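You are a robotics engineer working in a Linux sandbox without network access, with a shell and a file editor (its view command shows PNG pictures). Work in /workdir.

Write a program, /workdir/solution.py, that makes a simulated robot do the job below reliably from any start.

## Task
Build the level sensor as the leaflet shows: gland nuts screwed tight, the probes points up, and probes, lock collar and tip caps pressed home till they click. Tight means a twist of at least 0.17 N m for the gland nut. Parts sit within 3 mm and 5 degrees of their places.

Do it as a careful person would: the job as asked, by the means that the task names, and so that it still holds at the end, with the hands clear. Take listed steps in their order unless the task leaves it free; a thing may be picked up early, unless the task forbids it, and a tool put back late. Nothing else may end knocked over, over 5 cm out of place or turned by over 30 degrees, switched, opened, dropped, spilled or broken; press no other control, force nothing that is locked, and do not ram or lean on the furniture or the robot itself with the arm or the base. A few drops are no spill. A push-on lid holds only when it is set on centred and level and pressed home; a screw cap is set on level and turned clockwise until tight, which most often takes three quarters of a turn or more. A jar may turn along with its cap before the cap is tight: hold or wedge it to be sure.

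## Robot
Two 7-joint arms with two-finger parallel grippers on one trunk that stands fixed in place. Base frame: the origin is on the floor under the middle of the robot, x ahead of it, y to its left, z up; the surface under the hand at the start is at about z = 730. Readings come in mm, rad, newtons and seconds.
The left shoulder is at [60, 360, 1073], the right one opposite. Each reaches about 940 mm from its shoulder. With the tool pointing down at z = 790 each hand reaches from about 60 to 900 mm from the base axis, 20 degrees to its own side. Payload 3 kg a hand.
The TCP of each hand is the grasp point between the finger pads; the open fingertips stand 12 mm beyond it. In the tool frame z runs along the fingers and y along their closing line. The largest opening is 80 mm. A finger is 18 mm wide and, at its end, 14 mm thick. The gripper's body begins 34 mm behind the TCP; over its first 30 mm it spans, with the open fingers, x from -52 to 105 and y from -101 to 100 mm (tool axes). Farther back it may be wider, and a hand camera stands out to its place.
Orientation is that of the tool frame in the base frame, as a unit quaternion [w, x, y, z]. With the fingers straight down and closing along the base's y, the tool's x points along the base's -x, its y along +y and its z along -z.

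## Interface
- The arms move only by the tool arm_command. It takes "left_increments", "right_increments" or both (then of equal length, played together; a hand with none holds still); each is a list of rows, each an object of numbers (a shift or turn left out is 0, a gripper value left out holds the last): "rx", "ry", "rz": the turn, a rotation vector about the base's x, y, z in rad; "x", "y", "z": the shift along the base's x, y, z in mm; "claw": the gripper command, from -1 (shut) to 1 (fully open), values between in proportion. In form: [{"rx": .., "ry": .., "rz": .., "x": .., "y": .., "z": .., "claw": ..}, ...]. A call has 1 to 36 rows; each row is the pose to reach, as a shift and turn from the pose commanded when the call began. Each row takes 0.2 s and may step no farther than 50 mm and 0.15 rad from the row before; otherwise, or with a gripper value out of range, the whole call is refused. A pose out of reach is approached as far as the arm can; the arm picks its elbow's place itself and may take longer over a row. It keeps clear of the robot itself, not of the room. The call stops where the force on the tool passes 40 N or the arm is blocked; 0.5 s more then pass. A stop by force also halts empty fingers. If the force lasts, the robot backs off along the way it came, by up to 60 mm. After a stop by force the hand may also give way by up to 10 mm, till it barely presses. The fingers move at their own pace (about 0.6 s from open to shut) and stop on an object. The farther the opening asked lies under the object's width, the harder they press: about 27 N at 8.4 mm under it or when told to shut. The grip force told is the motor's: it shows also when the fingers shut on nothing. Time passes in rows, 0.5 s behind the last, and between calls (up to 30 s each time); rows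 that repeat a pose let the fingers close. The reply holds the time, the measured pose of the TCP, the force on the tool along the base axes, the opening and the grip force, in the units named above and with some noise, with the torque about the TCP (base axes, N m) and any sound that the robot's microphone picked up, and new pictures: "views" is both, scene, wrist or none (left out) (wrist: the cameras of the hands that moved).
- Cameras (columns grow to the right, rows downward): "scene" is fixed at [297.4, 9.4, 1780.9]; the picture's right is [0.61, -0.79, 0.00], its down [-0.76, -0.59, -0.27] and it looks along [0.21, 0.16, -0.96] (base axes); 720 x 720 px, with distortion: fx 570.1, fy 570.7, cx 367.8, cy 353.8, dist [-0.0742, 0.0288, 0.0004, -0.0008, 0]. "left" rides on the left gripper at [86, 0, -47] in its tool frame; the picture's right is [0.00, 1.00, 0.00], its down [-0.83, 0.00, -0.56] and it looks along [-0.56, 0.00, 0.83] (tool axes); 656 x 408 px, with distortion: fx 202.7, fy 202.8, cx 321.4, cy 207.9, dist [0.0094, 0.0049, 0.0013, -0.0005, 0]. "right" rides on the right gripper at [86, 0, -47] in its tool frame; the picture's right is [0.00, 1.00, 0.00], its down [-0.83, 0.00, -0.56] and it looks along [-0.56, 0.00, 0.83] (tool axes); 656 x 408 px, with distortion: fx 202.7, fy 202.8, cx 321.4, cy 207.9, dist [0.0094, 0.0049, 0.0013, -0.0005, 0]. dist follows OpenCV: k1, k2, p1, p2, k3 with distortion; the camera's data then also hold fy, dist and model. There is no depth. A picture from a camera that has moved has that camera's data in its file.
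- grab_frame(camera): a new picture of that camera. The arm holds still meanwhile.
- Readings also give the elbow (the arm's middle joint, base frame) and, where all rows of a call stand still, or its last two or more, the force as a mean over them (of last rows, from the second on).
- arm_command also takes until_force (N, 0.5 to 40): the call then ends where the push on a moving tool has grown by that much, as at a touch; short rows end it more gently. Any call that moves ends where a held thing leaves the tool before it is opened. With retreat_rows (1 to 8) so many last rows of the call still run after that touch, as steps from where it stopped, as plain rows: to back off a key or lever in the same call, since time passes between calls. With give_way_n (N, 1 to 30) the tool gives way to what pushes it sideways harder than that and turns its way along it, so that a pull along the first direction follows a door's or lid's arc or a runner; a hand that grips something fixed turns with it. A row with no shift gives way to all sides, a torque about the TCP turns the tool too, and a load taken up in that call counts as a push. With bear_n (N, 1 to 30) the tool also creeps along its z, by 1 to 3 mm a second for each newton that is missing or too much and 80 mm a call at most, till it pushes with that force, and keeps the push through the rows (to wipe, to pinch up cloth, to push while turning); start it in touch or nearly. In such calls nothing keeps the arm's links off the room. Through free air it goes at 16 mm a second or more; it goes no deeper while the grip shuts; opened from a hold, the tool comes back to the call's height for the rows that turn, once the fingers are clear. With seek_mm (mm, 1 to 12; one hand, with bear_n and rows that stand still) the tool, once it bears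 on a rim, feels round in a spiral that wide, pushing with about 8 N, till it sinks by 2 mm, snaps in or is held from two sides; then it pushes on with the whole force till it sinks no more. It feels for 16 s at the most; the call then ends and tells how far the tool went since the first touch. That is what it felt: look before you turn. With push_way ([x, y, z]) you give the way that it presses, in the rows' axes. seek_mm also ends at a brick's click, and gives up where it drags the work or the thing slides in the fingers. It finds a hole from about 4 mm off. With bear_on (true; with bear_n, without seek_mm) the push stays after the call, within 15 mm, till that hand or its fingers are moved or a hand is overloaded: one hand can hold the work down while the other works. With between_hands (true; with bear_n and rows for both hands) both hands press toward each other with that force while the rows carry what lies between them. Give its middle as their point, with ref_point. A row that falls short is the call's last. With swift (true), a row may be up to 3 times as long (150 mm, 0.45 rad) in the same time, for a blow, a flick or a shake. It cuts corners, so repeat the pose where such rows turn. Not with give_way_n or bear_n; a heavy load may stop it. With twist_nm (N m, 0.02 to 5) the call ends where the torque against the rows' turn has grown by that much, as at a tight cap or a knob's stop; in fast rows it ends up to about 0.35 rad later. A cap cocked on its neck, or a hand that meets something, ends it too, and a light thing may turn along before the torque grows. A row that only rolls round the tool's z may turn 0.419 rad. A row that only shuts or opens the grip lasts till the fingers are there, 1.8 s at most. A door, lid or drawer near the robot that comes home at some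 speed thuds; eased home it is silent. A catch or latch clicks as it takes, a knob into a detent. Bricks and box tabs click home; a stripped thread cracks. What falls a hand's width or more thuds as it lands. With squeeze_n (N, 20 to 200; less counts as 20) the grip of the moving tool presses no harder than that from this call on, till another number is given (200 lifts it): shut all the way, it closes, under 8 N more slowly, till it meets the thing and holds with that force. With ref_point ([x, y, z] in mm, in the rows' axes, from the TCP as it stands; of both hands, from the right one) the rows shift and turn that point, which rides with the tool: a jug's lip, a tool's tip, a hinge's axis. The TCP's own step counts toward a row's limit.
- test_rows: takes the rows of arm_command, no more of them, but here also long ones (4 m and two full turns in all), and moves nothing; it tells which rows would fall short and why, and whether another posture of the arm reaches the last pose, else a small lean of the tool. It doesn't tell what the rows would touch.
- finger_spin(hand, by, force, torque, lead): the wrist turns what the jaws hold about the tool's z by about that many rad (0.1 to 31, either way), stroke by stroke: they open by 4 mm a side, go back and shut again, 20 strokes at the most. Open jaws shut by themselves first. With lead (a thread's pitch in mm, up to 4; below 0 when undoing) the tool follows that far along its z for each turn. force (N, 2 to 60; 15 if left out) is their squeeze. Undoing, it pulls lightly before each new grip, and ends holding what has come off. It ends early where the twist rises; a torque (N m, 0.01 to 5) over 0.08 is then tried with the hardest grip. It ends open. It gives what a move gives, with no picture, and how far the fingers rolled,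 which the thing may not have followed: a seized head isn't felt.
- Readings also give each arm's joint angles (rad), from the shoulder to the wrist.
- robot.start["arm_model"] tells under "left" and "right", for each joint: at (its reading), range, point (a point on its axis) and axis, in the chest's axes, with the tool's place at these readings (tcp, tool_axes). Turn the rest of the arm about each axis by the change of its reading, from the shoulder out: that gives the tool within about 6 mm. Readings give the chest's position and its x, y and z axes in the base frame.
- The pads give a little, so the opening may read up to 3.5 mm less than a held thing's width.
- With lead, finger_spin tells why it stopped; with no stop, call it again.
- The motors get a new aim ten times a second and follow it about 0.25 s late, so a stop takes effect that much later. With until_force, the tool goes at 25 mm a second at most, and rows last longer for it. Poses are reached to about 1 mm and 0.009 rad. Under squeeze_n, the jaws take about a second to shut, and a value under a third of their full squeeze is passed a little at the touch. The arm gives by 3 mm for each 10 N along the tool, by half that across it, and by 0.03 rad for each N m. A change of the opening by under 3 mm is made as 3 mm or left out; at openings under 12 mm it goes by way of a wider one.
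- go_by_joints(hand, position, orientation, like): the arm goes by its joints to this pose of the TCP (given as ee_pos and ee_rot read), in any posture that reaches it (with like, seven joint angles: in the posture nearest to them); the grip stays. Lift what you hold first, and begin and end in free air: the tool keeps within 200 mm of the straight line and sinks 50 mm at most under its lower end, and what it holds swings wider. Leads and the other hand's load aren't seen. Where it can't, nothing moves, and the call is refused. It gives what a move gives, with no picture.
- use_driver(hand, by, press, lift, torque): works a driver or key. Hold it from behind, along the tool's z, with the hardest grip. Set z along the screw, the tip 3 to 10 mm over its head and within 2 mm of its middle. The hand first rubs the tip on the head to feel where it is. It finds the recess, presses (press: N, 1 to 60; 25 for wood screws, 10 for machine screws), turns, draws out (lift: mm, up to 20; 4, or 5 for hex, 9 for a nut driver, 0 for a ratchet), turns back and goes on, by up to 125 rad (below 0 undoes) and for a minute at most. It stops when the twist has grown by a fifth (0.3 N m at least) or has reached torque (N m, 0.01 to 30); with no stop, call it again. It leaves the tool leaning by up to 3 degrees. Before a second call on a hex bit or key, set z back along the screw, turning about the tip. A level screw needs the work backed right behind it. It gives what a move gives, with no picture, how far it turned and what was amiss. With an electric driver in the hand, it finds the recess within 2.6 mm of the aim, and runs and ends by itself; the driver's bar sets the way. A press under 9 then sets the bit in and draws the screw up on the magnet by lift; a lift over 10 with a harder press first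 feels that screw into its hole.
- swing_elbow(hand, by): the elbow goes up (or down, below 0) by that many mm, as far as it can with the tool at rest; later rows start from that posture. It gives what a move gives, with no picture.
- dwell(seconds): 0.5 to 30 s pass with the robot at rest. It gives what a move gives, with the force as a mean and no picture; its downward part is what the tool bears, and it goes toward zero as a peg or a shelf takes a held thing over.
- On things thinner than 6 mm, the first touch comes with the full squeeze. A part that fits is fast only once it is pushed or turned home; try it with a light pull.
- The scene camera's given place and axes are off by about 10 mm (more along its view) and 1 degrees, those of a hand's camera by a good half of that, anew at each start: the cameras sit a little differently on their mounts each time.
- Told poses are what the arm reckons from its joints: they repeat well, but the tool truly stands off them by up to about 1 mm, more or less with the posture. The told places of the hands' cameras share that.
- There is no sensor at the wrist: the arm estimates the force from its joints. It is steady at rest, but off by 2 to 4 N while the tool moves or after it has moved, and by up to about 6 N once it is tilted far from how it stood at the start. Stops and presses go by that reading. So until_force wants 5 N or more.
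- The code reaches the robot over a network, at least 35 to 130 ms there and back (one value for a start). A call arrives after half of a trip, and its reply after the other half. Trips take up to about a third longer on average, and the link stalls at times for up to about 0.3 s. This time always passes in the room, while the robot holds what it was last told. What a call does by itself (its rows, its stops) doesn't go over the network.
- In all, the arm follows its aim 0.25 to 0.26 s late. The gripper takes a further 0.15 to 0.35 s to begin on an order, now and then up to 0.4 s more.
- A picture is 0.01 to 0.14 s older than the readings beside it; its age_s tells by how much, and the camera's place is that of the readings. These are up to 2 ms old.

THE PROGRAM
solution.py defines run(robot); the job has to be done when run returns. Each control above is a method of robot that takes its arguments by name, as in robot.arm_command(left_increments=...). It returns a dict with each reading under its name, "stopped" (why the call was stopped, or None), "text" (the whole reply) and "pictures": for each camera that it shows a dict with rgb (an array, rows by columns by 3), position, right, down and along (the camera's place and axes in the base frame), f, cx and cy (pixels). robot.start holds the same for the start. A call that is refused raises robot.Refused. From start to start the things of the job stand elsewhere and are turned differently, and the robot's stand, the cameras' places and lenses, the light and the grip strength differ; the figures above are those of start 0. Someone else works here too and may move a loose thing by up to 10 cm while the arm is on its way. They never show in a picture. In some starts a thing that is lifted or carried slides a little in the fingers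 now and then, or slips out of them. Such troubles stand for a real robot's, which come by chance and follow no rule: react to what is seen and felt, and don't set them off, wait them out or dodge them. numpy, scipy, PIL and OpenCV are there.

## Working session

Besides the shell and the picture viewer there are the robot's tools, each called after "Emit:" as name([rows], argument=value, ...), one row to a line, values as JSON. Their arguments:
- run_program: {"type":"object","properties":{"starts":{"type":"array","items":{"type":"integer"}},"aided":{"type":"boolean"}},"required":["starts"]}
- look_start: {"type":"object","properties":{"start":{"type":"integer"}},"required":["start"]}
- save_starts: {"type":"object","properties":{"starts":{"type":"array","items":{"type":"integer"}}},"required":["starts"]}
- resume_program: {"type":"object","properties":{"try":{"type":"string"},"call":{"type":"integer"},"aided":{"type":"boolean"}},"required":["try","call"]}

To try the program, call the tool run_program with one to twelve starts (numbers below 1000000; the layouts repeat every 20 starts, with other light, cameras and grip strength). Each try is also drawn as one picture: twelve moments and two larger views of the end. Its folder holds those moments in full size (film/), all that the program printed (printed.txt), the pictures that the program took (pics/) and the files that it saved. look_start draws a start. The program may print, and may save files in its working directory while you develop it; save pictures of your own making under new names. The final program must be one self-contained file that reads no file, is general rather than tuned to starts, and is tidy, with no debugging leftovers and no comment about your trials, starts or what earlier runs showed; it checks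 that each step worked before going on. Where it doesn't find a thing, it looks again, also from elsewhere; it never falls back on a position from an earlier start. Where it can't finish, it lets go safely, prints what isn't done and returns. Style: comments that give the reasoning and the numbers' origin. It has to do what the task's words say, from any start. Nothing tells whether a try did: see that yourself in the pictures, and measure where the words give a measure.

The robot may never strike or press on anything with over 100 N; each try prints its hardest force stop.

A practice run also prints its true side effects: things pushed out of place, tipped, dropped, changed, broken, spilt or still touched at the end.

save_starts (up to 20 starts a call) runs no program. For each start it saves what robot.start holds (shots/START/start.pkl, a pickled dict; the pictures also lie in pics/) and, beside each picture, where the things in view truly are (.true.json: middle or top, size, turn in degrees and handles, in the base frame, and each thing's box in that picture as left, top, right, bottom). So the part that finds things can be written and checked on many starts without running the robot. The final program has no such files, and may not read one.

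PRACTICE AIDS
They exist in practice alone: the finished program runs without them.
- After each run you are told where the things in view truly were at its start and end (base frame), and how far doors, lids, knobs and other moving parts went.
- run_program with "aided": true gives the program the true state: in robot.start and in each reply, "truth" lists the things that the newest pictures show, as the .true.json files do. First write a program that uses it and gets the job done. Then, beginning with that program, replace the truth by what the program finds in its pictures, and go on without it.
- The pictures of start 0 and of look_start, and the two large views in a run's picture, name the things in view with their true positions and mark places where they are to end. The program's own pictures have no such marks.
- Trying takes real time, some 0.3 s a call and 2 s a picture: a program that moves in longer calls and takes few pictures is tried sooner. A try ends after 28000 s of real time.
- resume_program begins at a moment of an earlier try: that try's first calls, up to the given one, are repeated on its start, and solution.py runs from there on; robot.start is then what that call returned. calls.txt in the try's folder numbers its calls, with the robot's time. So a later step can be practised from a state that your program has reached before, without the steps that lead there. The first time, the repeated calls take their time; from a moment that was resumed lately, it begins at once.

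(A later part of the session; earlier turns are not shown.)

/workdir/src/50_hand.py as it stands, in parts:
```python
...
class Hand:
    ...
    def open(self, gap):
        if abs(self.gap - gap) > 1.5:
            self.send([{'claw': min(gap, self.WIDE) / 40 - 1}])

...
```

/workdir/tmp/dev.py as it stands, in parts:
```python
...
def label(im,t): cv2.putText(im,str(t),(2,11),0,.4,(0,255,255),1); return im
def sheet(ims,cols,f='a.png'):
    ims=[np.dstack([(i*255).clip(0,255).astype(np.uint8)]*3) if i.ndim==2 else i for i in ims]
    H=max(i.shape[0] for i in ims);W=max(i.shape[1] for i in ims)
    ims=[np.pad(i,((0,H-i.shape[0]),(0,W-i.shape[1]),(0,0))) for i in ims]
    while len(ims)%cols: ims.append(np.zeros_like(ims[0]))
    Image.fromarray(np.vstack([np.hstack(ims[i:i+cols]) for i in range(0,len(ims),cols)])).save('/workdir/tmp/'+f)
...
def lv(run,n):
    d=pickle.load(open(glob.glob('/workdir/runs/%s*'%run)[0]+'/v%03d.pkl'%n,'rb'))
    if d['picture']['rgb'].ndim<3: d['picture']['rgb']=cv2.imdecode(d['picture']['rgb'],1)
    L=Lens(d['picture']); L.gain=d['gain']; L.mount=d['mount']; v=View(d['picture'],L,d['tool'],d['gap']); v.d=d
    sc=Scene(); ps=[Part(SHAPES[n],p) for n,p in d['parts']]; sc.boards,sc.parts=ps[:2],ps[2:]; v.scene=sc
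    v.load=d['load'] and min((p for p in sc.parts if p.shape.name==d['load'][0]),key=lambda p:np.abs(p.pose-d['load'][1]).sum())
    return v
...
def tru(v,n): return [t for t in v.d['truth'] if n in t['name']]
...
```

```bash
cd /workdir; grep -h 'regard' runs/01[56]_*/log.txt | awk '{print}' | grep -c .; for f in runs/01[56]_*/log.txt; do awk -v f=$f '/== /{s=$4" "$5} /regard/{r=$0; sub(/.*regard/,"",r); n=0; on=1} on&&/arm_command 6 .*TOUCH/{n++} on&&/ (click|lay|screw)$|MISHAP/{printf "%s %-14s n=%d %s\n", substr(f,6,11), s, n, r; on=0}' $f; done | grep -v 'n=0.*dlean -\?0\.' | cut -c1-170
```

```text
136
015_start26 gasket round   n=2  steady 0.74 z 0.58 free 0.81 dfoot [ 1.   0.2 -0. ] dlean -0.3 err [-0.7  1.2 -0.9] truetilt 0
015_start26 gland nut      n=1  steady 0.64 z 0.65 free 0.70 dfoot [-0.1  0.2  0. ] dlean -0.0 err [0.2 1.  0.5] truetilt 0
015_start26 gland nut      n=1  steady 0.75 z 0.73 free 0.83 dfoot [-1.  0.  0.] dlean -0.0 err [-1.2  1.5 -0.1] truetilt 0
015_start26 gland nut      n=1  steady 0.75 z 0.78 free 0.79 dfoot [-0.7 -0.2  0. ] dlean 0.0 err [-0.8  1.8  0.3] truetilt 0
015_start26 probe at       n=1  steady 0.79 z 0.83 free 0.82 dfoot [-1.2 -0.5  0. ] dlean 0.3 err [-1.7  0.4 -1.2] truetilt 0
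015_start26 yellow sleeve  n=0  steady 0.75 z 0.82 free 0.82 dfoot [-2.1  0.3  0.2] dlean 1.2 err [-0.7  0.7 -0.1] truetilt 0
015_start27 gland nut      n=1  steady 0.75 z 0.74 free 0.84 dfoot [-0.6 -0.1  0. ] dlean 0.0 err [ 0.6  0.9 -0.4] truetilt 0
015_start27 gland nut      n=1  steady 0.71 z 0.64 free 0.75 dfoot [-0.7  0.   0. ] dlean 0.0 err [-0.2  0.7  0.6] truetilt 0
015_start27 tip cap        n=0  steady 0.28 z 0.43 free 0.61 dfoot [-2.4 -0.1 -0.4] dlean -1.4 err [0.2 2.  4.4] truetilt 1
016_start25 gland nut      n=3  steady 0.64 z 0.70 free 0.87 dfoot [0.  0.1 0.4] dlean 0.0 err [-1.1 -0.1 -0.1] truetilt 0
016_start25 gland nut      n=5  steady 0.60 z 0.64 free 0.84 dfoot [ 0.4 -0.1 -0. ] dlean 0.0 err [-1.1 -1.5  0.1] truetilt 0
016_start25 gland nut      n=1  steady 0.69 z 0.63 free 0.84 dfoot [-0.8  0.   0. ] dlean -0.0 err [-0.7  0.1 -0.2] truetilt 0
016_start25 probe on       n=11  steady 0.79 z 0.87 free 0.87 dfoot [-14.2  -0.3   7. ] dlean 4.3 err [-0.  -5.7 -7.3] truetilt 1
016_start29 gland nut      n=1  steady 0.74 z 0.66 free 0.89 dfoot [-1.  0.  0.] dlean 0.0 err [-0.4  0.5 -1. ] truetilt 1
016_start29 gland nut      n=5  steady 0.70 z 0.71 free 0.81 dfoot [-0.  -0.2 -0.7] dlean -0.0 err [0.2 0.5 0. ] truetilt 1
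016_start29 gland nut      n=1  steady 0.59 z 0.58 free 0.75 dfoot [-0.2 -0.   0. ] dlean 0.0 err [-0.  -0.1 -0.2] truetilt 0
016_start29 yellow sleeve  n=1  steady 0.75 z 0.89 free 0.89 dfoot [-3.8  0.2  5.1] dlean 2.0 err [-0.6  1.3 -5.3] truetilt 1
016_start29 green sleeve   n=1  steady 0.62 z 0.74 free 0.80 dfoot [-2.7 -0.3  5.8] dlean 1.0 err [-1.   1.8 -6.1] truetilt 0
016_start29 lock collar    n=8  steady 0.62 z 0.56 free 0.91 dfoot [-5.   0.1  2.1] dlean 0.1 
016_start29 tip cap        n=1  steady 0.83 z 0.79 free 0.87 dfoot [-0.3 -0.1 -0. ] dlean 0.0 err [-1.8  0.2  1. ] truetilt 1
016_start30 gland nut      n=1  steady 0.66 z 0.65 free 0.77 dfoot [-0.2  0.   0. ] dlean 0.0 err [ 0.2  0.1 -0.3] truetilt 0
016_start30 gland nut      n=1  steady 0.63 z 0.50 free 0.71 dfoot [-1.6 -0.4  0. ] dlean -0.0 err [-1.   0.9  0.4] truetilt 0
016_start30 gland nut      n=1  steady 0.69 z 0.60 free 0.78 dfoot [-0.9  0.3  0. ] dlean 0.0 err [ 0.4 -0.2 -0.5] truetilt 0
016_start30 tip cap        n=0  steady 0.19 z 0.52 free 0.79 dfoot [-2.5 -0.5  3. ] dlean -8.2 err [-0.7  0.6 -1.5] truetilt 36
016_start31 gland nut      n=1  steady 0.74 z 0.65 free 0.88 dfoot [-0.8  0.1  0. ] dlean 0.0 err [0.2 1.2 0.4] truetilt 0
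016_start31 gland nut      n=1  steady 0.67 z 0.69 free 0.84 dfoot [ 0.   0.2 -0. ] dlean -0.0 err [ 0.4  0.6 -0.2] truetilt 0
016_start31 probe on       n=2  steady 0.81 z 0.81 free 0.81 dfoot [0.1 0.2 0. ] dlean -0.1 err [-0.4  1.2 -0.4] truetilt 0
016_start32 gland nut      n=1  steady 0.62 z 0.63 free 0.84 dfoot [ 0.1 -0.2  0. ] dlean -0.0 err [-0.1  0.  -0.1] truetilt 7
016_start32 gland nut      n=1  steady 0.61 z 0.67 free 0.69 dfoot [-0.  -0.  -0.4] dlean -0.0 err [0.2 0.4 0.6] truetilt 0
016_start32 probe at       n=0  steady 0.62 z 0.69 free 0.76 dfoot [-29.5  -0.6  -4.5] dlean 9.3 err [ -0.2 -13.2   3.4] truetilt 0
016_start33 gland nut      n=1  steady 0.74 z 0.74 free 0.84 dfoot [-0.9 -0.2  0. ] dlean 0.0 err [ 0.4  0.9 -0.7] truetilt 0
016_start33 gland nut      n=1  steady 0.64 z 0.62 free 0.80 dfoot [-0.3 -0.2  0. ] dlean 0.0 err [ 0.3 -0.3 -0.1] truetilt 0
016_start33 gland nut      n=3  steady 0.70 z 0.66 free 0.75 dfoot [-0.7  0.2  0. ] dlean 0.0 err [-0.1 -0.2 -0.4] truetilt 0
016_start33 probe in       n=3  steady 0.85 z 0.87 free 0.87 dfoot [-1.1 -0.1  0. ] dlean 0.3 err [0.1 1.4 0.1] truetilt 1
016_start33 probe on       n=11  steady 0.84 z 0.90 free 0.90 dfoot [ 0.4  0.1 -0. ] dlean -0.2 err [ 0.1  1.9 -1.3] truetilt 1
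016_start33 lock collar    n=0  steady 0.74 z 0.61 free 0.93 dfoot [-2.2 -0.2 -0. ] dlean -1.0 
016_start35 mounting plate n=1  steady 0.42 z 0.53 free 0.56 dfoot [ 0.2 -0.6 -0.9] dlean -0.2 err [ 0.1 -0.7 -0.5] truetilt 1
016_start35 gland nut      n=1  steady 0.59 z 0.64 free 0.89 dfoot [-1.7 -0.3  1.3] dlean -1.3 err [ 0.3  1.2 -1.7] truetilt 1
016_start35 gland nut      n=1  steady 0.56 z 0.54 free 0.74 dfoot [-0.3  0.1  0. ] dlean 0.0 err [ 0.  -0.3  0.2] truetilt 0
016_start36 mounting plate n=0  steady 0.23 z 0.57 free 0.60 dfoot [-0.1 -0.4  3.5] dlean 1.0 err [ 0.4 -0.2 -0.4] truetilt 1
016_start36 gland nut      n=1  steady 0.63 z 0.68 free 0.68 dfoot [-0.   0.2  0.4] dlean 0.0 err [-0.9  0.4 -0.4] truetilt 0
016_start38 gland nut      n=1  steady 0.69 z 0.68 free 0.79 dfoot [-0.3 -0.1  0. ] dlean 0.0 err [-0.3  0.6  0.6] truetilt 0
016_start38 probe in       n=1  steady 0.87 z 0.89 free 0.92 dfoot [-0.1  0.1  0. ] dlean -0.1 err [ 0.2 -1.8  0.1] truetilt 0
016_start39 gland nut      n=1  steady 0.74 z 0.71 free 0.89 dfoot [-0.4 -0.1  0. ] dlean 0.0 err [ 0.3  0.5 -0.4] truetilt 0
016_start39 gland nut      n=1  steady 0.76 z 0.78 free 0.89 dfoot [0.2 0.5 0. ] dlean -0.0 err [-0.3 -0.5 -0.5] truetilt 0
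016_start39 gland nut      n=1  steady 0.69 z 0.74 free 0.81 dfoot [ 0.  -0.3  0.5] dlean 0.0 err [-0.4  1.2 -0.1] truetilt 0
016_start39 probe on       n=4  steady 0.90 z 0.91 free 0.92 dfoot [-1.7  0.4 -0. ] dlean 0.4 err [-0.5 -4.7 -0.6] truetilt 2
```

```bash
cd /workdir; grep '  look\|  best\|search\|MISHAP' runs/016_start25/log.txt | awk '$1>1100 && $1<1170' | cut -c1-110; echo; grep '  look\|  best\|search\|MISHAP' runs/016_start38/log.txt | awk '$1>829 && $1<950' | cut -c1-110;  echo; grep '  look\|  best\|search\|MISHAP' runs/016_start39/log.txt | awk '$1>829 && $1<950' | cut -c1-110
```

```text
1101.0 #677   look v112 left [ 535.7  132.6 1019.6] -15 0 q [-1.1 -0.1  1.5  2.2  0.1  0.9  0.1]
1102.6 #680   look v113 left [584.9 129.3 979.5] -15 0 q [-0.6  0.4  1.1  2.1 -0.4  0.9  0.5]
1105.7 #683   look v114 left [561.6 110.9 980.6] -90 -0 q [-0.8  0.6  1.4  2.1 -0.7  1.  -0.7]
1110.3 #688   look v115 left [537.2 129.9 980.3] -165 0 q [-1.   0.8  1.6  2.2 -0.9  1.2 -1.8]
1110.3 #688   best 0.20 probe [560.7 134.3 864.1] t2 err [49.7 -4.7 -0.9] truetilt 0
1110.3 #688   search
1116.4 #692   look v116 left [ 390.9  469.  1110.3] -0 -0 q [-2.5  1.   2.4  2.5 -0.6  1.4  0.3]
1118.9 #695   look v117 right [ 390.9  -80.7 1109.7] -0 0 q [-0.8 -1.2  1.1  2.3  1.   1.7 -0.1]
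1124.3 #700   look v118 left [500.9 171.1 985.2] -30 0 q [-1.6  0.2  2.   2.4 -0.3  0.8  0.1]
1127.4 #703   look v119 left [546.9 122.1 985. ] 45 0 q [-1.5 -0.2  2.   2.2  0.3  0.9  1. ]
1132.1 #706   look v120 left [561.9 155.8 985.7] -90 -0 q [-1.8 -0.1  2.2  2.2  0.2  0.9 -1.3]
1132.1 #706   best 0.56 probe [403.3  74.9 732. ] t90 err [ -61.7  -65.1 -133. ] truetilt 0
1132.1 #706   best 0.57 probe [403.  -28.5 732. ] t90 err [-169.  -117.5  -43. ] truetilt 111
1132.1 #706   best 0.58 probe [403.2  58.1 732. ] t90 err [ -61.8  -81.9 -133. ] truetilt 0
1132.1 #706   best 0.16 probe [561.8 135.2 864.1] t6 err [50.8 -3.8 -0.9] truetilt 0
1140.3 #711   look v121 right [427.2  64.7 823.1] 15 0 q [-1.1 -1.2  1.8  2.1  1.4  1.2 -0.2]
1143.1 #714   look v122 right [403.6  82.8 823. ] 90 0 q [-1.1 -1.1  1.9  2.1  1.3  1.1 -1.4]
1150.9 #719   look v123 right [379.6  64.6 823.2] 165 -0 q [-1.  -0.9  2.   2.2  1.2  0.9 -2.7]
1150.9 #719   best 0.42 probe [403.1  63.6 732. ] t90 err [ -61.9  -76.4 -133. ] truetilt 0
1155.5 #723   look v124 right [ 487.1  144.3 1018.5] 165 0 q [-1.3 -0.9  1.8  1.6  0.9  1.3 -2.5]
1158.3 #726   look v125 right [ 511.   163.4 1018.7] 90 0 q [-1.4 -1.1  1.7  1.5  1.   1.5 -1.2]
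1165.7 #731   look v126 right [403.1  63.7 765.2] 90 -0 q [-1.1 -1.2  2.   2.1  1.4  1.  -1.5]
1165.7 #731 MISHAP in pick the probe is no longer where it was

 835.0 #386 MISHAP in offer the probe slipped out of the fingers
 840.4 #392   look v067 left [ 530.4   98.3 1019.3] -60 -0 q [ 0.5  0.   0.   2.2  0.   0.9 -0.6]
 843.5 #395   look v068 left [ 500.3  102.  1019.3] -135 0 q [ 0.5 -0.1  0.   2.3  0.   0.9 -1.8]
 843.5 #395   search
 848.2 #398   look v069 left [ 391.2  468.6 1110.4] 0 0 q [-0.2 -0.7 -0.1  2.6 -0.1  1.2 -0.2]
 850.9 #401   look v070 right [ 391.4  -80.6 1109.8] -0 -0 q [ 0.4 -0.4  0.3  2.4  0.1  1.2  0.6]
 856.4 #406   look v071 left [492.2 232.  979. ] -0 -0 q [ 0.  -0.2  0.2  2.5  0.1  0.8  0.2]
 859.7 #409   look v072 left [544.3 299.5 979.5] -75 0 q [ 0.  -0.1  0.1  2.4  0.   0.8 -1.2]
 863.0 #412   look v073 left [623.  266.8 979.6] -150 -0 q [ 0.   0.2  0.1  2.1 -0.   0.9 -2.4]
 863.0 #412   best 0.59 probe [404.6  70.6 732. ] t90 err [-122.4 -121.4  -34. ] truetilt 70
 863.0 #412   best 0.64 probe [404.5 110.2 732. ] t90 err [-122.5  -81.8  -34. ] truetilt 70
 863.0 #412   best 0.63 probe [404.5  94.5 732. ] t90 err [-122.5  -97.5  -34. ] truetilt 70
 863.0 #412   best 0.16 probe [566.2 230.2 911.6] t5 err [  3.2 110.2  46.6] truetilt 0
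 870.6 #417   look v074 left [386.9  92.2 822.8] -135 -0 q [ 0.3  0.2  0.4  2.6 -0.2  0.3 -1.5]
 873.7 #420   look v075 left [417.   88.9 823.5] -60 0 q [ 0.5  0.2  0.1  2.6 -0.1  0.4 -0.3]
 876.9 #423   look v076 left [428.5 117.  824. ] 15 -0 q [ 0.7  0.2 -0.1  2.6  0.   0.3  0.8]
 876.9 #423   best 0.37 probe [403.9 113.8 732. ] t90 err [-123.1  -78.2  -34. ] truetilt 70
 879.3 #426   look v077 left [462.2 207.1 979. ] 15 0 q [ 0.6 -0.2 -0.2  2.6 -0.1  0.8  0.7]
 882.6 #429   look v078 left [495.4 284.8 979.7] -60 -0 q [ 0.6 -0.2 -0.4  2.5 -0.1  0.8 -0.8]
 886.7 #433   look v079 left [578.6 274.8 988.9] -135 -0 q [ 0.6  0.  -0.5  2.2  0.   0.9 -2.2]
 886.7 #433   best 0.08 probe [273.1 384.4 829.5] t0 err [-253.9  192.4   63.5] truetilt 70
 886.7 #433   best 0.68 probe [403.8 138.8 732. ] t90 err [-123.2  -53.2  -34. ] truetilt 70
 886.7 #433   best 0.67 probe [403.8 117.7 732. ] t90 err [-123.2  -74.3  -34. ] truetilt 70
 886.7 #433   best 0.16 probe [561.8 228.3 911.6] t2 err [ -1.2 108.3  46.6] truetilt 0
 893.4 #437   look v080 left [386.3 120.7 823. ] -135 0 q [ 0.9  0.1 -0.2  2.7  0.1  0.3 -1.8]
 896.5 #440   look v081 left [416.4 117.1 823.2] -60 -0 q [ 1.1  0.2 -0.4  2.6  0.3  0.3 -0.6]
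 899.5 #443   look v082 left [427.9 145.4 823. ] 15 0 q [ 1.3  0.2 -0.7  2.6  0.4  0.4  0.5]
 899.5 #443   best 0.36 probe [404.1 140.2 732. ] t90 err [-122.9  -51.8  -34. ] truetilt 70
 907.4 #448   look v083 left [701.4 206.8 979.3] 15 -0 q [ 0.9  0.6 -0.8  1.7  0.5  1.1  0.2]
 910.6 #451   look v084 left [735.  285.  979.5] -60 0 q [ 0.6  0.6 -0.6  1.6  0.4  1.1 -1.2]
 913.7 #454   look v085 left [819.4 275.  979.3] -135 -0 q [ 0.3  0.8 -0.3  1.1  0.3  1.3 -2.4]
 913.7 #454   best 0.26 probe [825.6 161.6 732. ] t90 err [ 262.6   41.6 -133. ] truetilt 0
 913.7 #454   best 0.28 probe [824.1 182.9 735.1] t90 err [ 261.1   62.9 -129.9] truetilt 0
 913.7 #454   best 0.27 probe [821.8 201.2 735.2] t90 err [294.8   9.2 -30.8] truetilt 70
 913.7 #454   best 0.22 probe [562.4 236.7 911.6] t3 err [ -0.6 116.7  46.6] truetilt 0
 917.5 #457   look v086 left [579.6 517.1 979.9] -135 -0 q [ 0.2  0.1 -0.5  2.2  0.1  0.8 -2.7]
 920.5 #460   look v087 left [495.3 528.2 978.9] -60 0 q [ 0.2 -0.1 -0.6  2.5 -0.1  0.8 -1.3]
 923.8 #463   look v088 left [462.4 449.6 979.8] 15 0 q [ 0.1 -0.3 -0.4  2.6 -0.1  0.8  0.1]
 923.8 #463   best 0.68 probe [403.8 309.7 732. ] t90 err [-123.2  117.7  -34. ] truetilt 70
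 923.8 #463   best 0.68 probe [403.7 349.1 732. ] t90 err [-123.3  157.1  -34. ] truetilt 70
 923.8 #463   best 0.69 probe [403.8 327.2 732. ] t90 err [-123.2  135.2  -34. ] truetilt 70
 923.8 #463   best 0.13 probe [564.8 228.8 911.6] t3 err [  1.8 108.8  46.6] truetilt 0
 926.8 #466   look v089 left [428.  333.  823.1] 15 -0 q [ 0.3  0.1 -0.2  2.8  0.   0.3  0.3]
 929.8 #469   look v090 left [416.1 305.1 824. ] -60 -0 q [ 0.2  0.1 -0.   2.8  0.   0.2 -0.9]
 932.9 #472   look v091 left [386.3 309.9 822.8] -135 0 q [ 0.1  0.   0.   2.9  0.   0.2 -2.2]
 932.9 #472   best 0.41 probe [404.  332.3 732. ] t90 err [-123.   140.3  -34. ] truetilt 70
 942.0 #476   look v092 left [403.7 332.4 764.9] 90 0 q [ 0.6  0.3 -0.3  2.8  0.9  0.1  1. ]
 942.0 #476 MISHAP in pick the probe is no longer where it was

 834.3 #438   look v082 left [629.5 596.2 949.7] -30 0 q [-0.3  0.3 -0.1  1.9  0.   0.9 -0.9]
 841.8 #444 MISHAP in offer the probe slipped out of the fingers
 851.0 #450   look v083 left [485.2 178.1 856.3] -30 -0 q [ 0.1  0.2  0.3  2.5 -0.1  0.5 -0. ]
 854.1 #453   look v084 left [457.  166.7 855.9] -105 -0 q [-0.1  0.1  0.5  2.6 -0.1  0.4 -1.3]
 854.1 #453   search
 857.9 #456   look v085 left [ 391.   469.5 1110.5] 0 -0 q [-0.6 -0.7  0.2  2.6  0.2  1.2 -0.5]
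 860.5 #459   look v086 right [ 391.1  -80.1 1109.8] -0 -0 q [-0.7 -1.1  1.1  2.3  0.9  1.6 -0. ]
 865.6 #464   look v087 left [559.7 596.3 979. ] -0 -0 q [-0.7  0.1  0.2  2.2 -0.   0.9 -0.4]
 868.5 #467   look v088 left [612.2 664.3 979.3] -75 0 q [-0.8  0.4  0.4  1.9 -0.2  1.  -1.7]
 871.5 #470   look v089 left [689.8 631.4 980. ] -150 -0 q [-0.8  0.6  0.5  1.6 -0.3  1.1 -2.8]
 871.5 #470   best 0.27 probe [418.5 589.5 741. ] t90 err [-211.5   -6.5 -101. ] truetilt 1
 871.5 #470   best 0.10 probe [385.7 438.1 829.5] t2 err [-244.3 -157.9  -12.5] truetilt 1
 871.5 #470   best 0.29 probe [415.9 571.2 741. ] t90 err [-214.1  -24.8 -101. ] truetilt 1
 871.5 #470   best 0.51 probe [630.7 593.8 900.7] t1 err [ 0.7 -2.2 58.7] truetilt 1
 874.0 #473   look v090 left [ 613.3  575.9 1017.3] -135 0 q [-0.9  0.2  0.6  2.  -0.1  1.  -2.6]
 877.0 #476   look v091 left [ 643.6  571.9 1017.2] -60 -0 q [-0.8  0.3  0.5  1.9 -0.1  1.  -1.3]
 880.2 #479   look v092 left [ 654.9  600.7 1017.7] 15 0 q [-0.6  0.3  0.2  1.8 -0.1  1.1 -0.1]
 880.2 #479   best 0.32 probe [630.6 593.8 900.7] t1 err [ 0.6 -2.2 58.7] truetilt 1
 882.1 #482   look v093 left [650.1 567.1 979.1] -0 0 q [-0.6  0.3  0.3  1.9 -0.1  0.9 -0.3]
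 887.7 #487   look v094 left [702.  499.7 979.1] 75 -0 q [-0.4  0.4  0.2  1.7 -0.1  1.   1.1]
 893.1 #490   look v095 left [719.9 637.8 979.3] -90 0 q [-0.8  0.7  0.6  1.4 -0.4  1.2 -1.8]
 893.1 #490   best 0.39 probe [887.2 433.5 732. ] t90 err [ 257.2 -162.5 -110. ] truetilt 1
 893.1 #490   best 0.42 probe [904.9 433.7 732. ] t90 err [ 274.9 -162.3 -110. ] truetilt 1
 893.1 #490   best 0.25 probe [869.8 433.9 732. ] t90 err [ 239.8 -162.1 -110. ] truetilt 1
 893.1 #490   best 0.45 probe [630.6 593.9 900.7] t1 err [ 0.6 -2.1 58.7] truetilt 1
 897.7 #495   look v096 left [ 630.8  568.6 1017.4] -90 -0 q [-1.   0.3  0.7  1.9 -0.2  1.  -1.8]
 900.6 #498   look v097 left [ 654.6  587.5 1017.7] -15 -0 q [-0.8  0.4  0.5  1.8 -0.2  1.1 -0.5]
 903.9 #501   look v098 left [ 643.7  616.2 1016.8] 60 0 q [-0.7  0.3  0.3  1.8 -0.1  1.   0.7]
 903.9 #501   best 0.35 probe [630.5 593.8 900.7] t1 err [ 0.5 -2.2 58.7] truetilt 1
 906.2 #504   look v099 left [444.9 506.3 979.8] 60 0 q [-0.7 -0.3  0.3  2.6  0.1  0.8  0.6]
 909.3 #507   look v100 left [412.7 586.1 979.6] -15 -0 q [-0.6 -0.3  0.   2.6  0.   0.8 -0.8]
 912.3 #510   look v101 left [479.9 637.4 980. ] -90 -0 q [-0.5 -0.  -0.1  2.3  0.   0.8 -2.2]
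 912.3 #510   best 0.31 probe [741.4 589.5 829.5] t3 err [111.4  -6.5 -12.5] truetilt 1
 912.3 #510   best 0.15 probe [226.3 442.9 829.5] t3 err [-403.7 -153.1  -12.5] truetilt 1
 912.3 #510   best 0.02 probe [229.3 486.3 829.5] t2 err [-400.7 -109.7  -12.5] truetilt 1
 912.3 #510   best 0.60 probe [631.4 594.  900.7] t2 err [ 1.4 -2.  58.7] truetilt 1
 917.3 #515   look v102 left [ 631.2  569.1 1018.4] -90 -0 q [-0.4  0.2  0.   1.9 -0.   1.  -1.9]
 920.3 #518   look v103 left [ 656.4  587.8 1018. ] -15 0 q [-0.3  0.3 -0.1  1.8  0.   1.  -0.7]
 923.4 #521   look v104 left [ 643.3  615.9 1018.6] 60 -0 q [-0.2  0.3 -0.3  1.8  0.1  1.   0.6]
 923.4 #521   best 0.32 probe [630.4 593.5 900.6] t1 err [ 0.4 -2.5 58.6] truetilt 1
 925.5 #524   look v105 left [685.  749.5 979.4] 60 0 q [-0.4  0.7 -0.3  1.3  0.2  1.2  0.4]
 928.6 #527   look v106 left [701.1 815.2 979.4] -15 -0 q [-0.6  1.  -0.1  0.8  0.1  1.4 -0.9]
 931.5 #530   look v107 left [719.9 739.6 979.5] -90 0 q [-0.6  0.8  0.1  1.1 -0.1  1.2 -2. ]
 931.5 #530   best 0.08 probe [493.1 693.4 838.5] t2 err [-145.9   -3.6   -3.5] truetilt 0
 931.5 #530   best 0.12 probe [639.5 879.6 829.5] t3 err [  0.5 182.6 -12.5] truetilt 0
 931.5 #530   best 0.06 probe [537.8 611.7 838.5] t1 err [-92.2  15.7  -3.5] truetilt 1
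 931.5 #530   best 0.70 probe [631.1 594.7 900.7] t1 err [ 1.1 -1.3 58.7] truetilt 1
 934.6 #533   look v108 left [ 630.9  569.3 1018.1] -90 -0 q [-0.6  0.2  0.2  1.9 -0.1  1.  -1.9]
 937.8 #536   look v109 left [ 655.4  587.9 1017.9] -15 0 q [-0.4  0.3  0.1  1.8 -0.   1.  -0.6]
 940.7 #539   look v110 left [ 643.7  617.1 1017.9] 60 -0 q [-0.4  0.3 -0.1  1.8  0.   1.   0.6]
 940.7 #539   best 0.33 probe [630.5 593.7 900.6] t1 err [ 0.5 -2.3 58.6] truetilt 1
 943.2 #542   look v111 left [444.3 749.5 980.2] 60 -0 q [-0.6  0.1 -0.2  2.2  0.   0.9  0.2]
 946.2 #545   look v112 left [461.7 815.  978.6] -15 0 q [-0.7  0.3 -0.1  2.   0.   0.9 -1.1]
 949.1 #548   look v113 left [479.6 784.8 980.1] -90 0 q [-0.8  0.2  0.   2.  -0.   0.9 -2.4]
 949.1 #548   best 0.15 probe [220.5 597.6 829.5] t5 err [-409.5    1.6  -12.5] truetilt 1
 949.1 #548   best 0.33 probe [425.2 676.3 741. ] t90 err [-208.8   29.3 -101. ] truetilt 0
 949.1 #548   best 0.34 probe [422.3 633.2 741. ] t90 err [-207.7   37.2 -101. ] truetilt 1
 949.1 #548   best 0.91 probe [631.5 593.8 900.7] t1 err [ 1.5 -2.2 58.7] truetilt 1
```

```bash
cd /workdir; cat > tmp/t20.py <<'E'
exec(open('/workdir/tmp/dev.py').read())
ims=[]
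for run,n in (('016_start25',118),('016_start25',119),('016_start38',72),('016_start38',73),('016_start38',69),('016_start38',70)):
    v=lv(run,n); ims.append(label(np.ascontiguousarray(v.rgb.clip(0,255).astype(np.uint8)[::-1,::-1]),run+str(n)))
    print(tru(v,'probe'))
sheet(ims,2)
E
python tmp/t20.py | cut -c1-900 | head -3
```

```text
[{'name': 'ground probe', 'centre': [572.0, 89.0, 775.0], 'size': [4.0, 4.0, 199.0], 'yaw': -171.0, 'tilt': 111, 'foot_top_z': [737.0, 814.0]}, {'name': 'ground probe', 'centre': [511.0, 139.0, 865.0], 'size': [4.0, 4.0, 199.0], 'yaw': -139.0, 'tilt': 0, 'foot_top_z': [766.0, 965.0]}, {'name': 'ground probe', 'centre': [465.0, 140.0, 865.0], 'size': [4.0, 4.0, 199.0], 'yaw': -151.0, 'tilt': 0, 'foot_top_z': [766.0, 965.0]}]
[{'name': 'ground probe', 'centre': [572.0, 89.0, 775.0], 'size': [4.0, 4.0, 199.0], 'yaw': -171.0, 'tilt': 111, 'foot_top_z': [737.0, 814.0]}, {'name': 'ground probe', 'centre': [511.0, 139.0, 865.0], 'size': [4.0, 4.0, 199.0], 'yaw': -139.0, 'tilt': 0, 'foot_top_z': [766.0, 965.0]}, {'name': 'ground probe', 'centre': [465.0, 140.0, 865.0], 'size': [4.0, 4.0, 199.0], 'yaw': -151.0, 'tilt': 0, 'foot_top_z': [766.0, 965.0]}]
[{'name': 'ground probe', 'centre': [690.0, 600.0, 842.0], 'size': [4.0, 4.0, 199.0], 'yaw': -90.0, 'tilt': 0, 'foot_top_z': [743.0, 942.0]}, {'name': 'ground probe', 'centre': [527.0, 192.0, 766.0], 'size': [4.0, 4.0, 199.0], 'yaw': -60.0, 'tilt': 70, 'foot_top_z': [729.0, 802.0]}, {'name': 'ground probe', 'centre': [563.0, 120.0, 865.0], 'size': [4.0, 4.0, 199.0], 'yaw': -150.0, 'tilt': 0, 'foot_top_z': [766.0, 965.0]}]
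```

View /workdir/tmp/a.png

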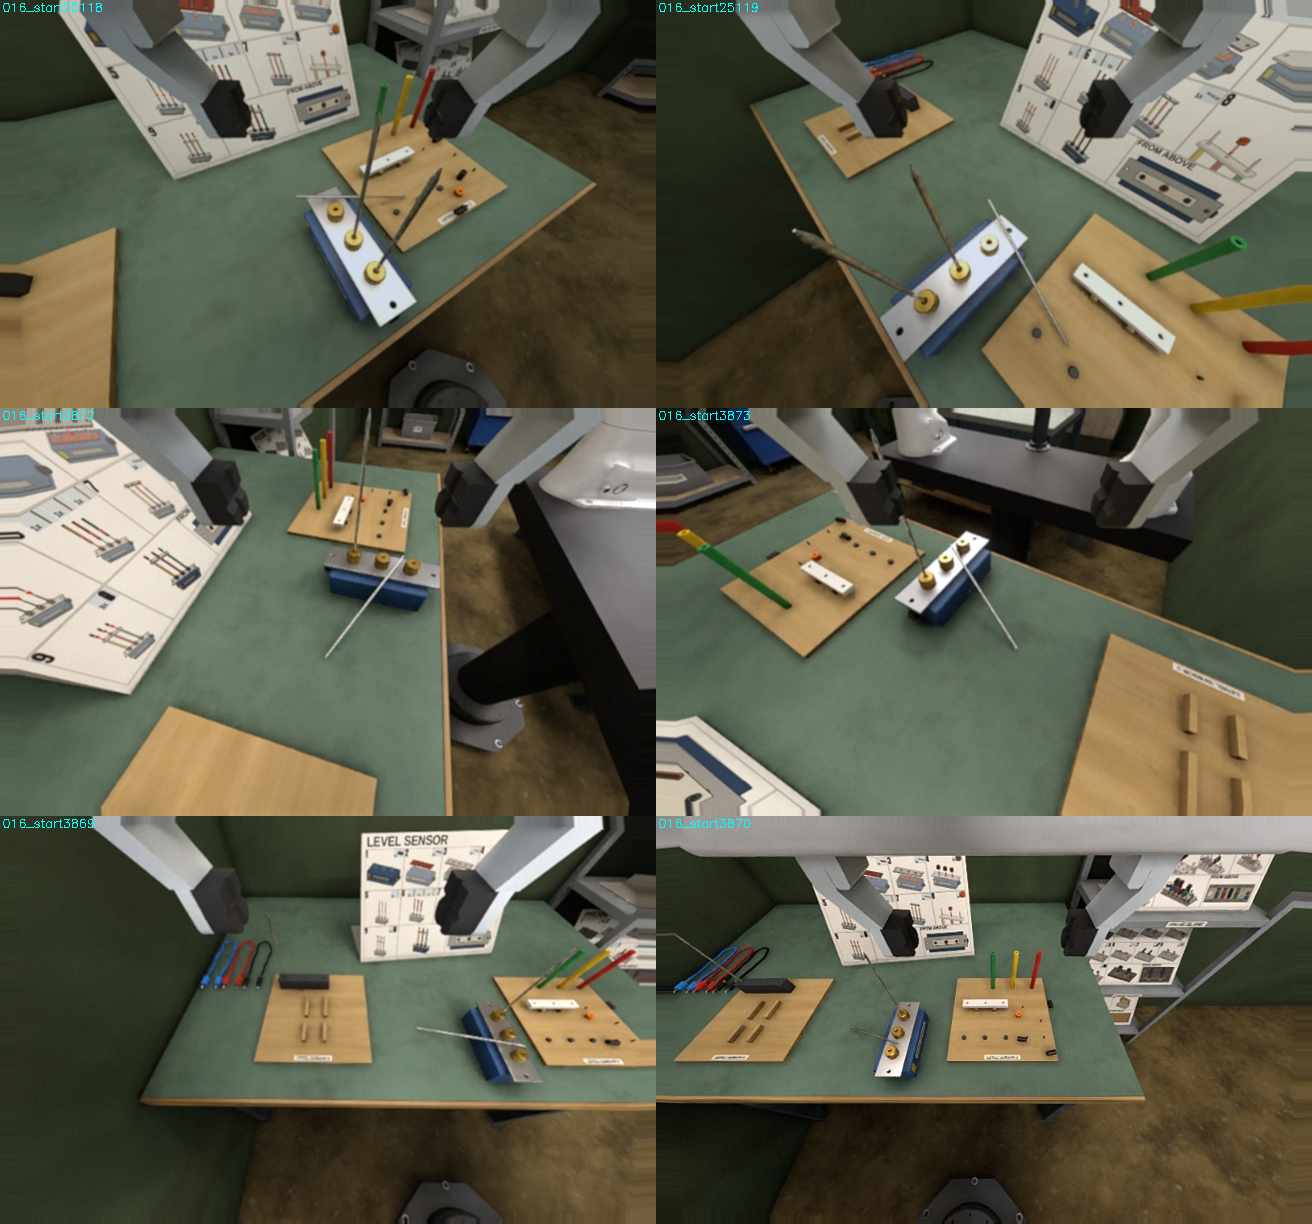

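```bash
cd /workdir; for s in 35 36 29 33; do echo == $s; grep -m1 -A9 SURVEY runs/016_start$s/log.txt | cut -c1-80 | tail -8 | tr '\n' ';' | sed 's/  */ /g'; echo; grep -m1 -B12 'found no way' runs/016_start$s/log.txt | grep -v 'fit(track' | cut -c1-200; done; grep -m1 -B8 'no longer' runs/016_start33/log.txt | cut -c1-150
```

```text
== 35
 gland nut [456. -41.3 739. ] t0 ; gland nut [ 491.3 -173.3 748. ] t0 ; gland nut [ 734. -134.5 748. ] t0 ; lock collar [ 553.1 -196.5 744. ] t0 ; tip cap [ 588.8 -217.3 744.8] t90 ; tip cap [ 621.7 -235.8 744.8] t90 ; tip cap [ 753.3 -208.7 735.8] t90 ; sensor head [641.9 222.4 751.5] t0;
 582.9 #296   look v055 right [538.3 124.8 857. ] 15 -0 q [ 0.7  0.7  0.1  1.7 -0.1  0.8  0.6]
 585.8 #299   look v056 right [515.1 143.4 857.4] 90 0 q [ 0.5  0.7  0.4  1.7 -0.3  0.8 -0.5]
 585.8 #299   track True [515.8 117.5 730. ] -178.4 []
 585.8 #299   found_in (array([ 0. , -0.6, -1.2]), 't0.7', 'err [-0.3  0.1 -1.2] truetilt 0') clicks 0
 585.8 #299 DONE gland nut in the middle
 585.8 #299 == gland nut on the outer stud round 0
 588.6 #302   look v057 right [ 740.2 -110.6  838.9] 75 0 q [ 0.2  0.8  0.2  1.4 -0.2  0.9 -0.8]
 592.1 #305   look v058 right [ 758.3 -140.2  839. ] -15 -0 q [ 0.3  0.8 -0.   1.4  0.   0.9  0.5]
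 600.0 #310   look v059 right [ 751.7 -145.3  865. ] 150 0 q [-0.   0.8  0.5  1.4 -0.4  1.  -2.1]
 600.0 #310   best 0.78 gland nut [ 734.1 -134.6  748. ] t0 err [ 0.1 -0.6  0. ] truetilt 0
 600.0 #310   pick
 600.0 #310 MISHAP in pick the right arm found no way to where it has to go
== 36
 gland nut [719.4 -38.5 748. ] t0 ; gland nut [558.4 -42.9 748. ] t0 ; gland nut [727.8 -91.5 748. ] t0 ; lock collar [ 571.6 -149. 744. ] t0 ; tip cap [ 625.2 -211.1 744.8] t90 ; tip cap [ 542. -148.9 744.8] t90 ; tip cap [ 528.1 -237.3 735.8] t90 ; sensor head [648.8 255.5 751.5] t0;
 661.4 #267   look v045 right [542.3 118.6 855.8] 0 -0 q [ 0.7  0.7  0.1  1.7 -0.1  0.8  0.8]
 664.3 #270   look v046 right [523.8 142.9 856.7] 75 0 q [ 0.6  0.7  0.3  1.7 -0.3  0.8 -0.3]
 664.3 #270   track True [517.8 116.5 730. ] -179.2 []
 664.3 #270   found_in (array([ 0.1, -0.6, -0.4]), 't0.8', 'err [ 0.6  0.  -0.4] truetilt 0') clicks 0
 664.3 #270 DONE gland nut in the middle
 664.3 #270 == gland nut on the outer stud round 0
 667.1 #273   look v047 right [733.8 -66.9 838.3] 75 0 q [ 0.2  0.9  0.2  1.4 -0.2  0.9 -0.8]
 670.8 #276   look v048 right [ 749.6 -103.8  839.2] -30 -0 q [ 0.4  0.9 -0.1  1.4  0.1  0.9  0.8]
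 679.7 #281   look v049 right [747.2 -97.2 839.6] 165 -0 q [ 0.   0.9  0.5  1.4 -0.5  1.  -2.3]
 679.7 #281   best 0.69 gland nut [727.5 -91.9 748. ] t0 err [0.5 0.1 0. ] truetilt 0
 679.7 #281   pick
 679.7 #281 MISHAP in pick the right arm found no way to where it has to go
== 29
 gland nut [ 508.2 -142.4 748. ] t0 ; gland nut [376.1 -23.8 748. ] t0 ; gland nut [374.1 82.7 741.8] t90 ; lock collar [468.1 -99.4 744. ] t0 ; tip cap [489.2 -63.3 744.8] t90 ; tip cap [ 564. -109.3 744.8] t90 ; tip cap [ 455.8 -185.5 735.8] t90 ; sensor head [535.8 232.9 751.5] t0;
1360.2 #869   track True [416.7 194.8 730. ] 179.0 [array([ 45.4,  -0. , 235.4]), array([ -1.9,  -0.7, 236. ]), array([-46.4,   0.2, 234.8])]
1360.2 #869   found_in (array([ 0.2,  0.3, -0.4]), 't0.1', 'err [-0.5  0.3  0.1] truetilt 0') clicks 5
1360.2 #869 DONE tip cap at the cable gland
1360.2 #869 == tip cap in the middle round 0
1367.1 #873   look v145 right [571.2 -84.6 778. ] 75 0 q [-0.1  0.7  0.6  2.  -0.7  0.6 -0.4]
1372.6 #878   look v146 right [541.7 -97.5 784.7] 150 0 q [-0.3  0.7  0.8  2.1 -0.9  0.6 -1.5]
1378.7 #882   look v147 right [ 588.9 -109.1  810.9] -0 -0 q [ 0.1  0.6  0.4  2.1 -0.4  0.6  0.7]
1378.7 #882   best 0.68 tip cap [ 561.7 -109.2  744.8] t90 err [-0.3 -0.2 -0.2] truetilt 88
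1378.7 #882   pick
1378.7 #882 MISHAP in pick the right arm found no way to where it has to go
== 33
 gland nut [432.8 -10.2 748. ] t0 ; gland nut [420. -81.2 748. ] t0 ; gland nut [ 338.5 -199.5 748. ] t0 ; lock collar [ 498.3 -169.1 744. ] t0 ; tip cap [ 603.2 -111.4 735.8] t90 ; tip cap [ 442.7 -239.4 739.4] t124 ; tip cap [ 413.8 -161.9 744.8] t90 ; sensor head [505.2 194. 751.5] t0;
1437.3 #821 == tip cap in the middle round 0
1444.4 #825   look v133 right [620.8 -93.6 769. ] 45 -0 q [-1.9 -1.   2.2  1.8  1.1  0.9 -1. ]
1450.1 #830   look v134 right [ 625.1 -124.1  767.9] -30 0 q [-1.8 -1.1  2.1  1.9  1.2  1.   0.2]
1459.1 #835   look v135 right [ 578.6 -105.6  768.3] 165 -0 q [-2.  -0.8  2.5  2.   0.8  0.6 -3. ]
1459.1 #835   best 0.60 tip cap [ 604.1 -112.2  735.8] t90 err [ 0.1 -0.2 -0.2] truetilt 88
1459.1 #835   pick
1463.9 #841   look v136 right [ 607.4 -112.4  765. ] 170 0 q [-2.1 -0.8  2.5  1.9  0.8  0.6 -3.1]
1463.9 #841     fit(pick) 0.23 tip cap d [0.1 0.2 0. ]
1463.9 #841 MISHAP in pick the tip cap is no longer where it was
```

```bash
cd /workdir; cat > tmp/t20.py <<'E'
exec(open('/workdir/tmp/dev.py').read())
ims=[]
for run,n in (('016_start35',57),('016_start36',47),('016_start29',145),('016_start29',147),('016_start33',133),('016_start33',136)):
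    v=lv(run,n); ims.append(label(np.ascontiguousarray(v.rgb.clip(0,255).astype(np.uint8)[::-1,::-1]),run+str(n)))
sheet(ims,2)
E
python tmp/t20.py | cut -c1-900 | head -3
```

```text
(no output)
```

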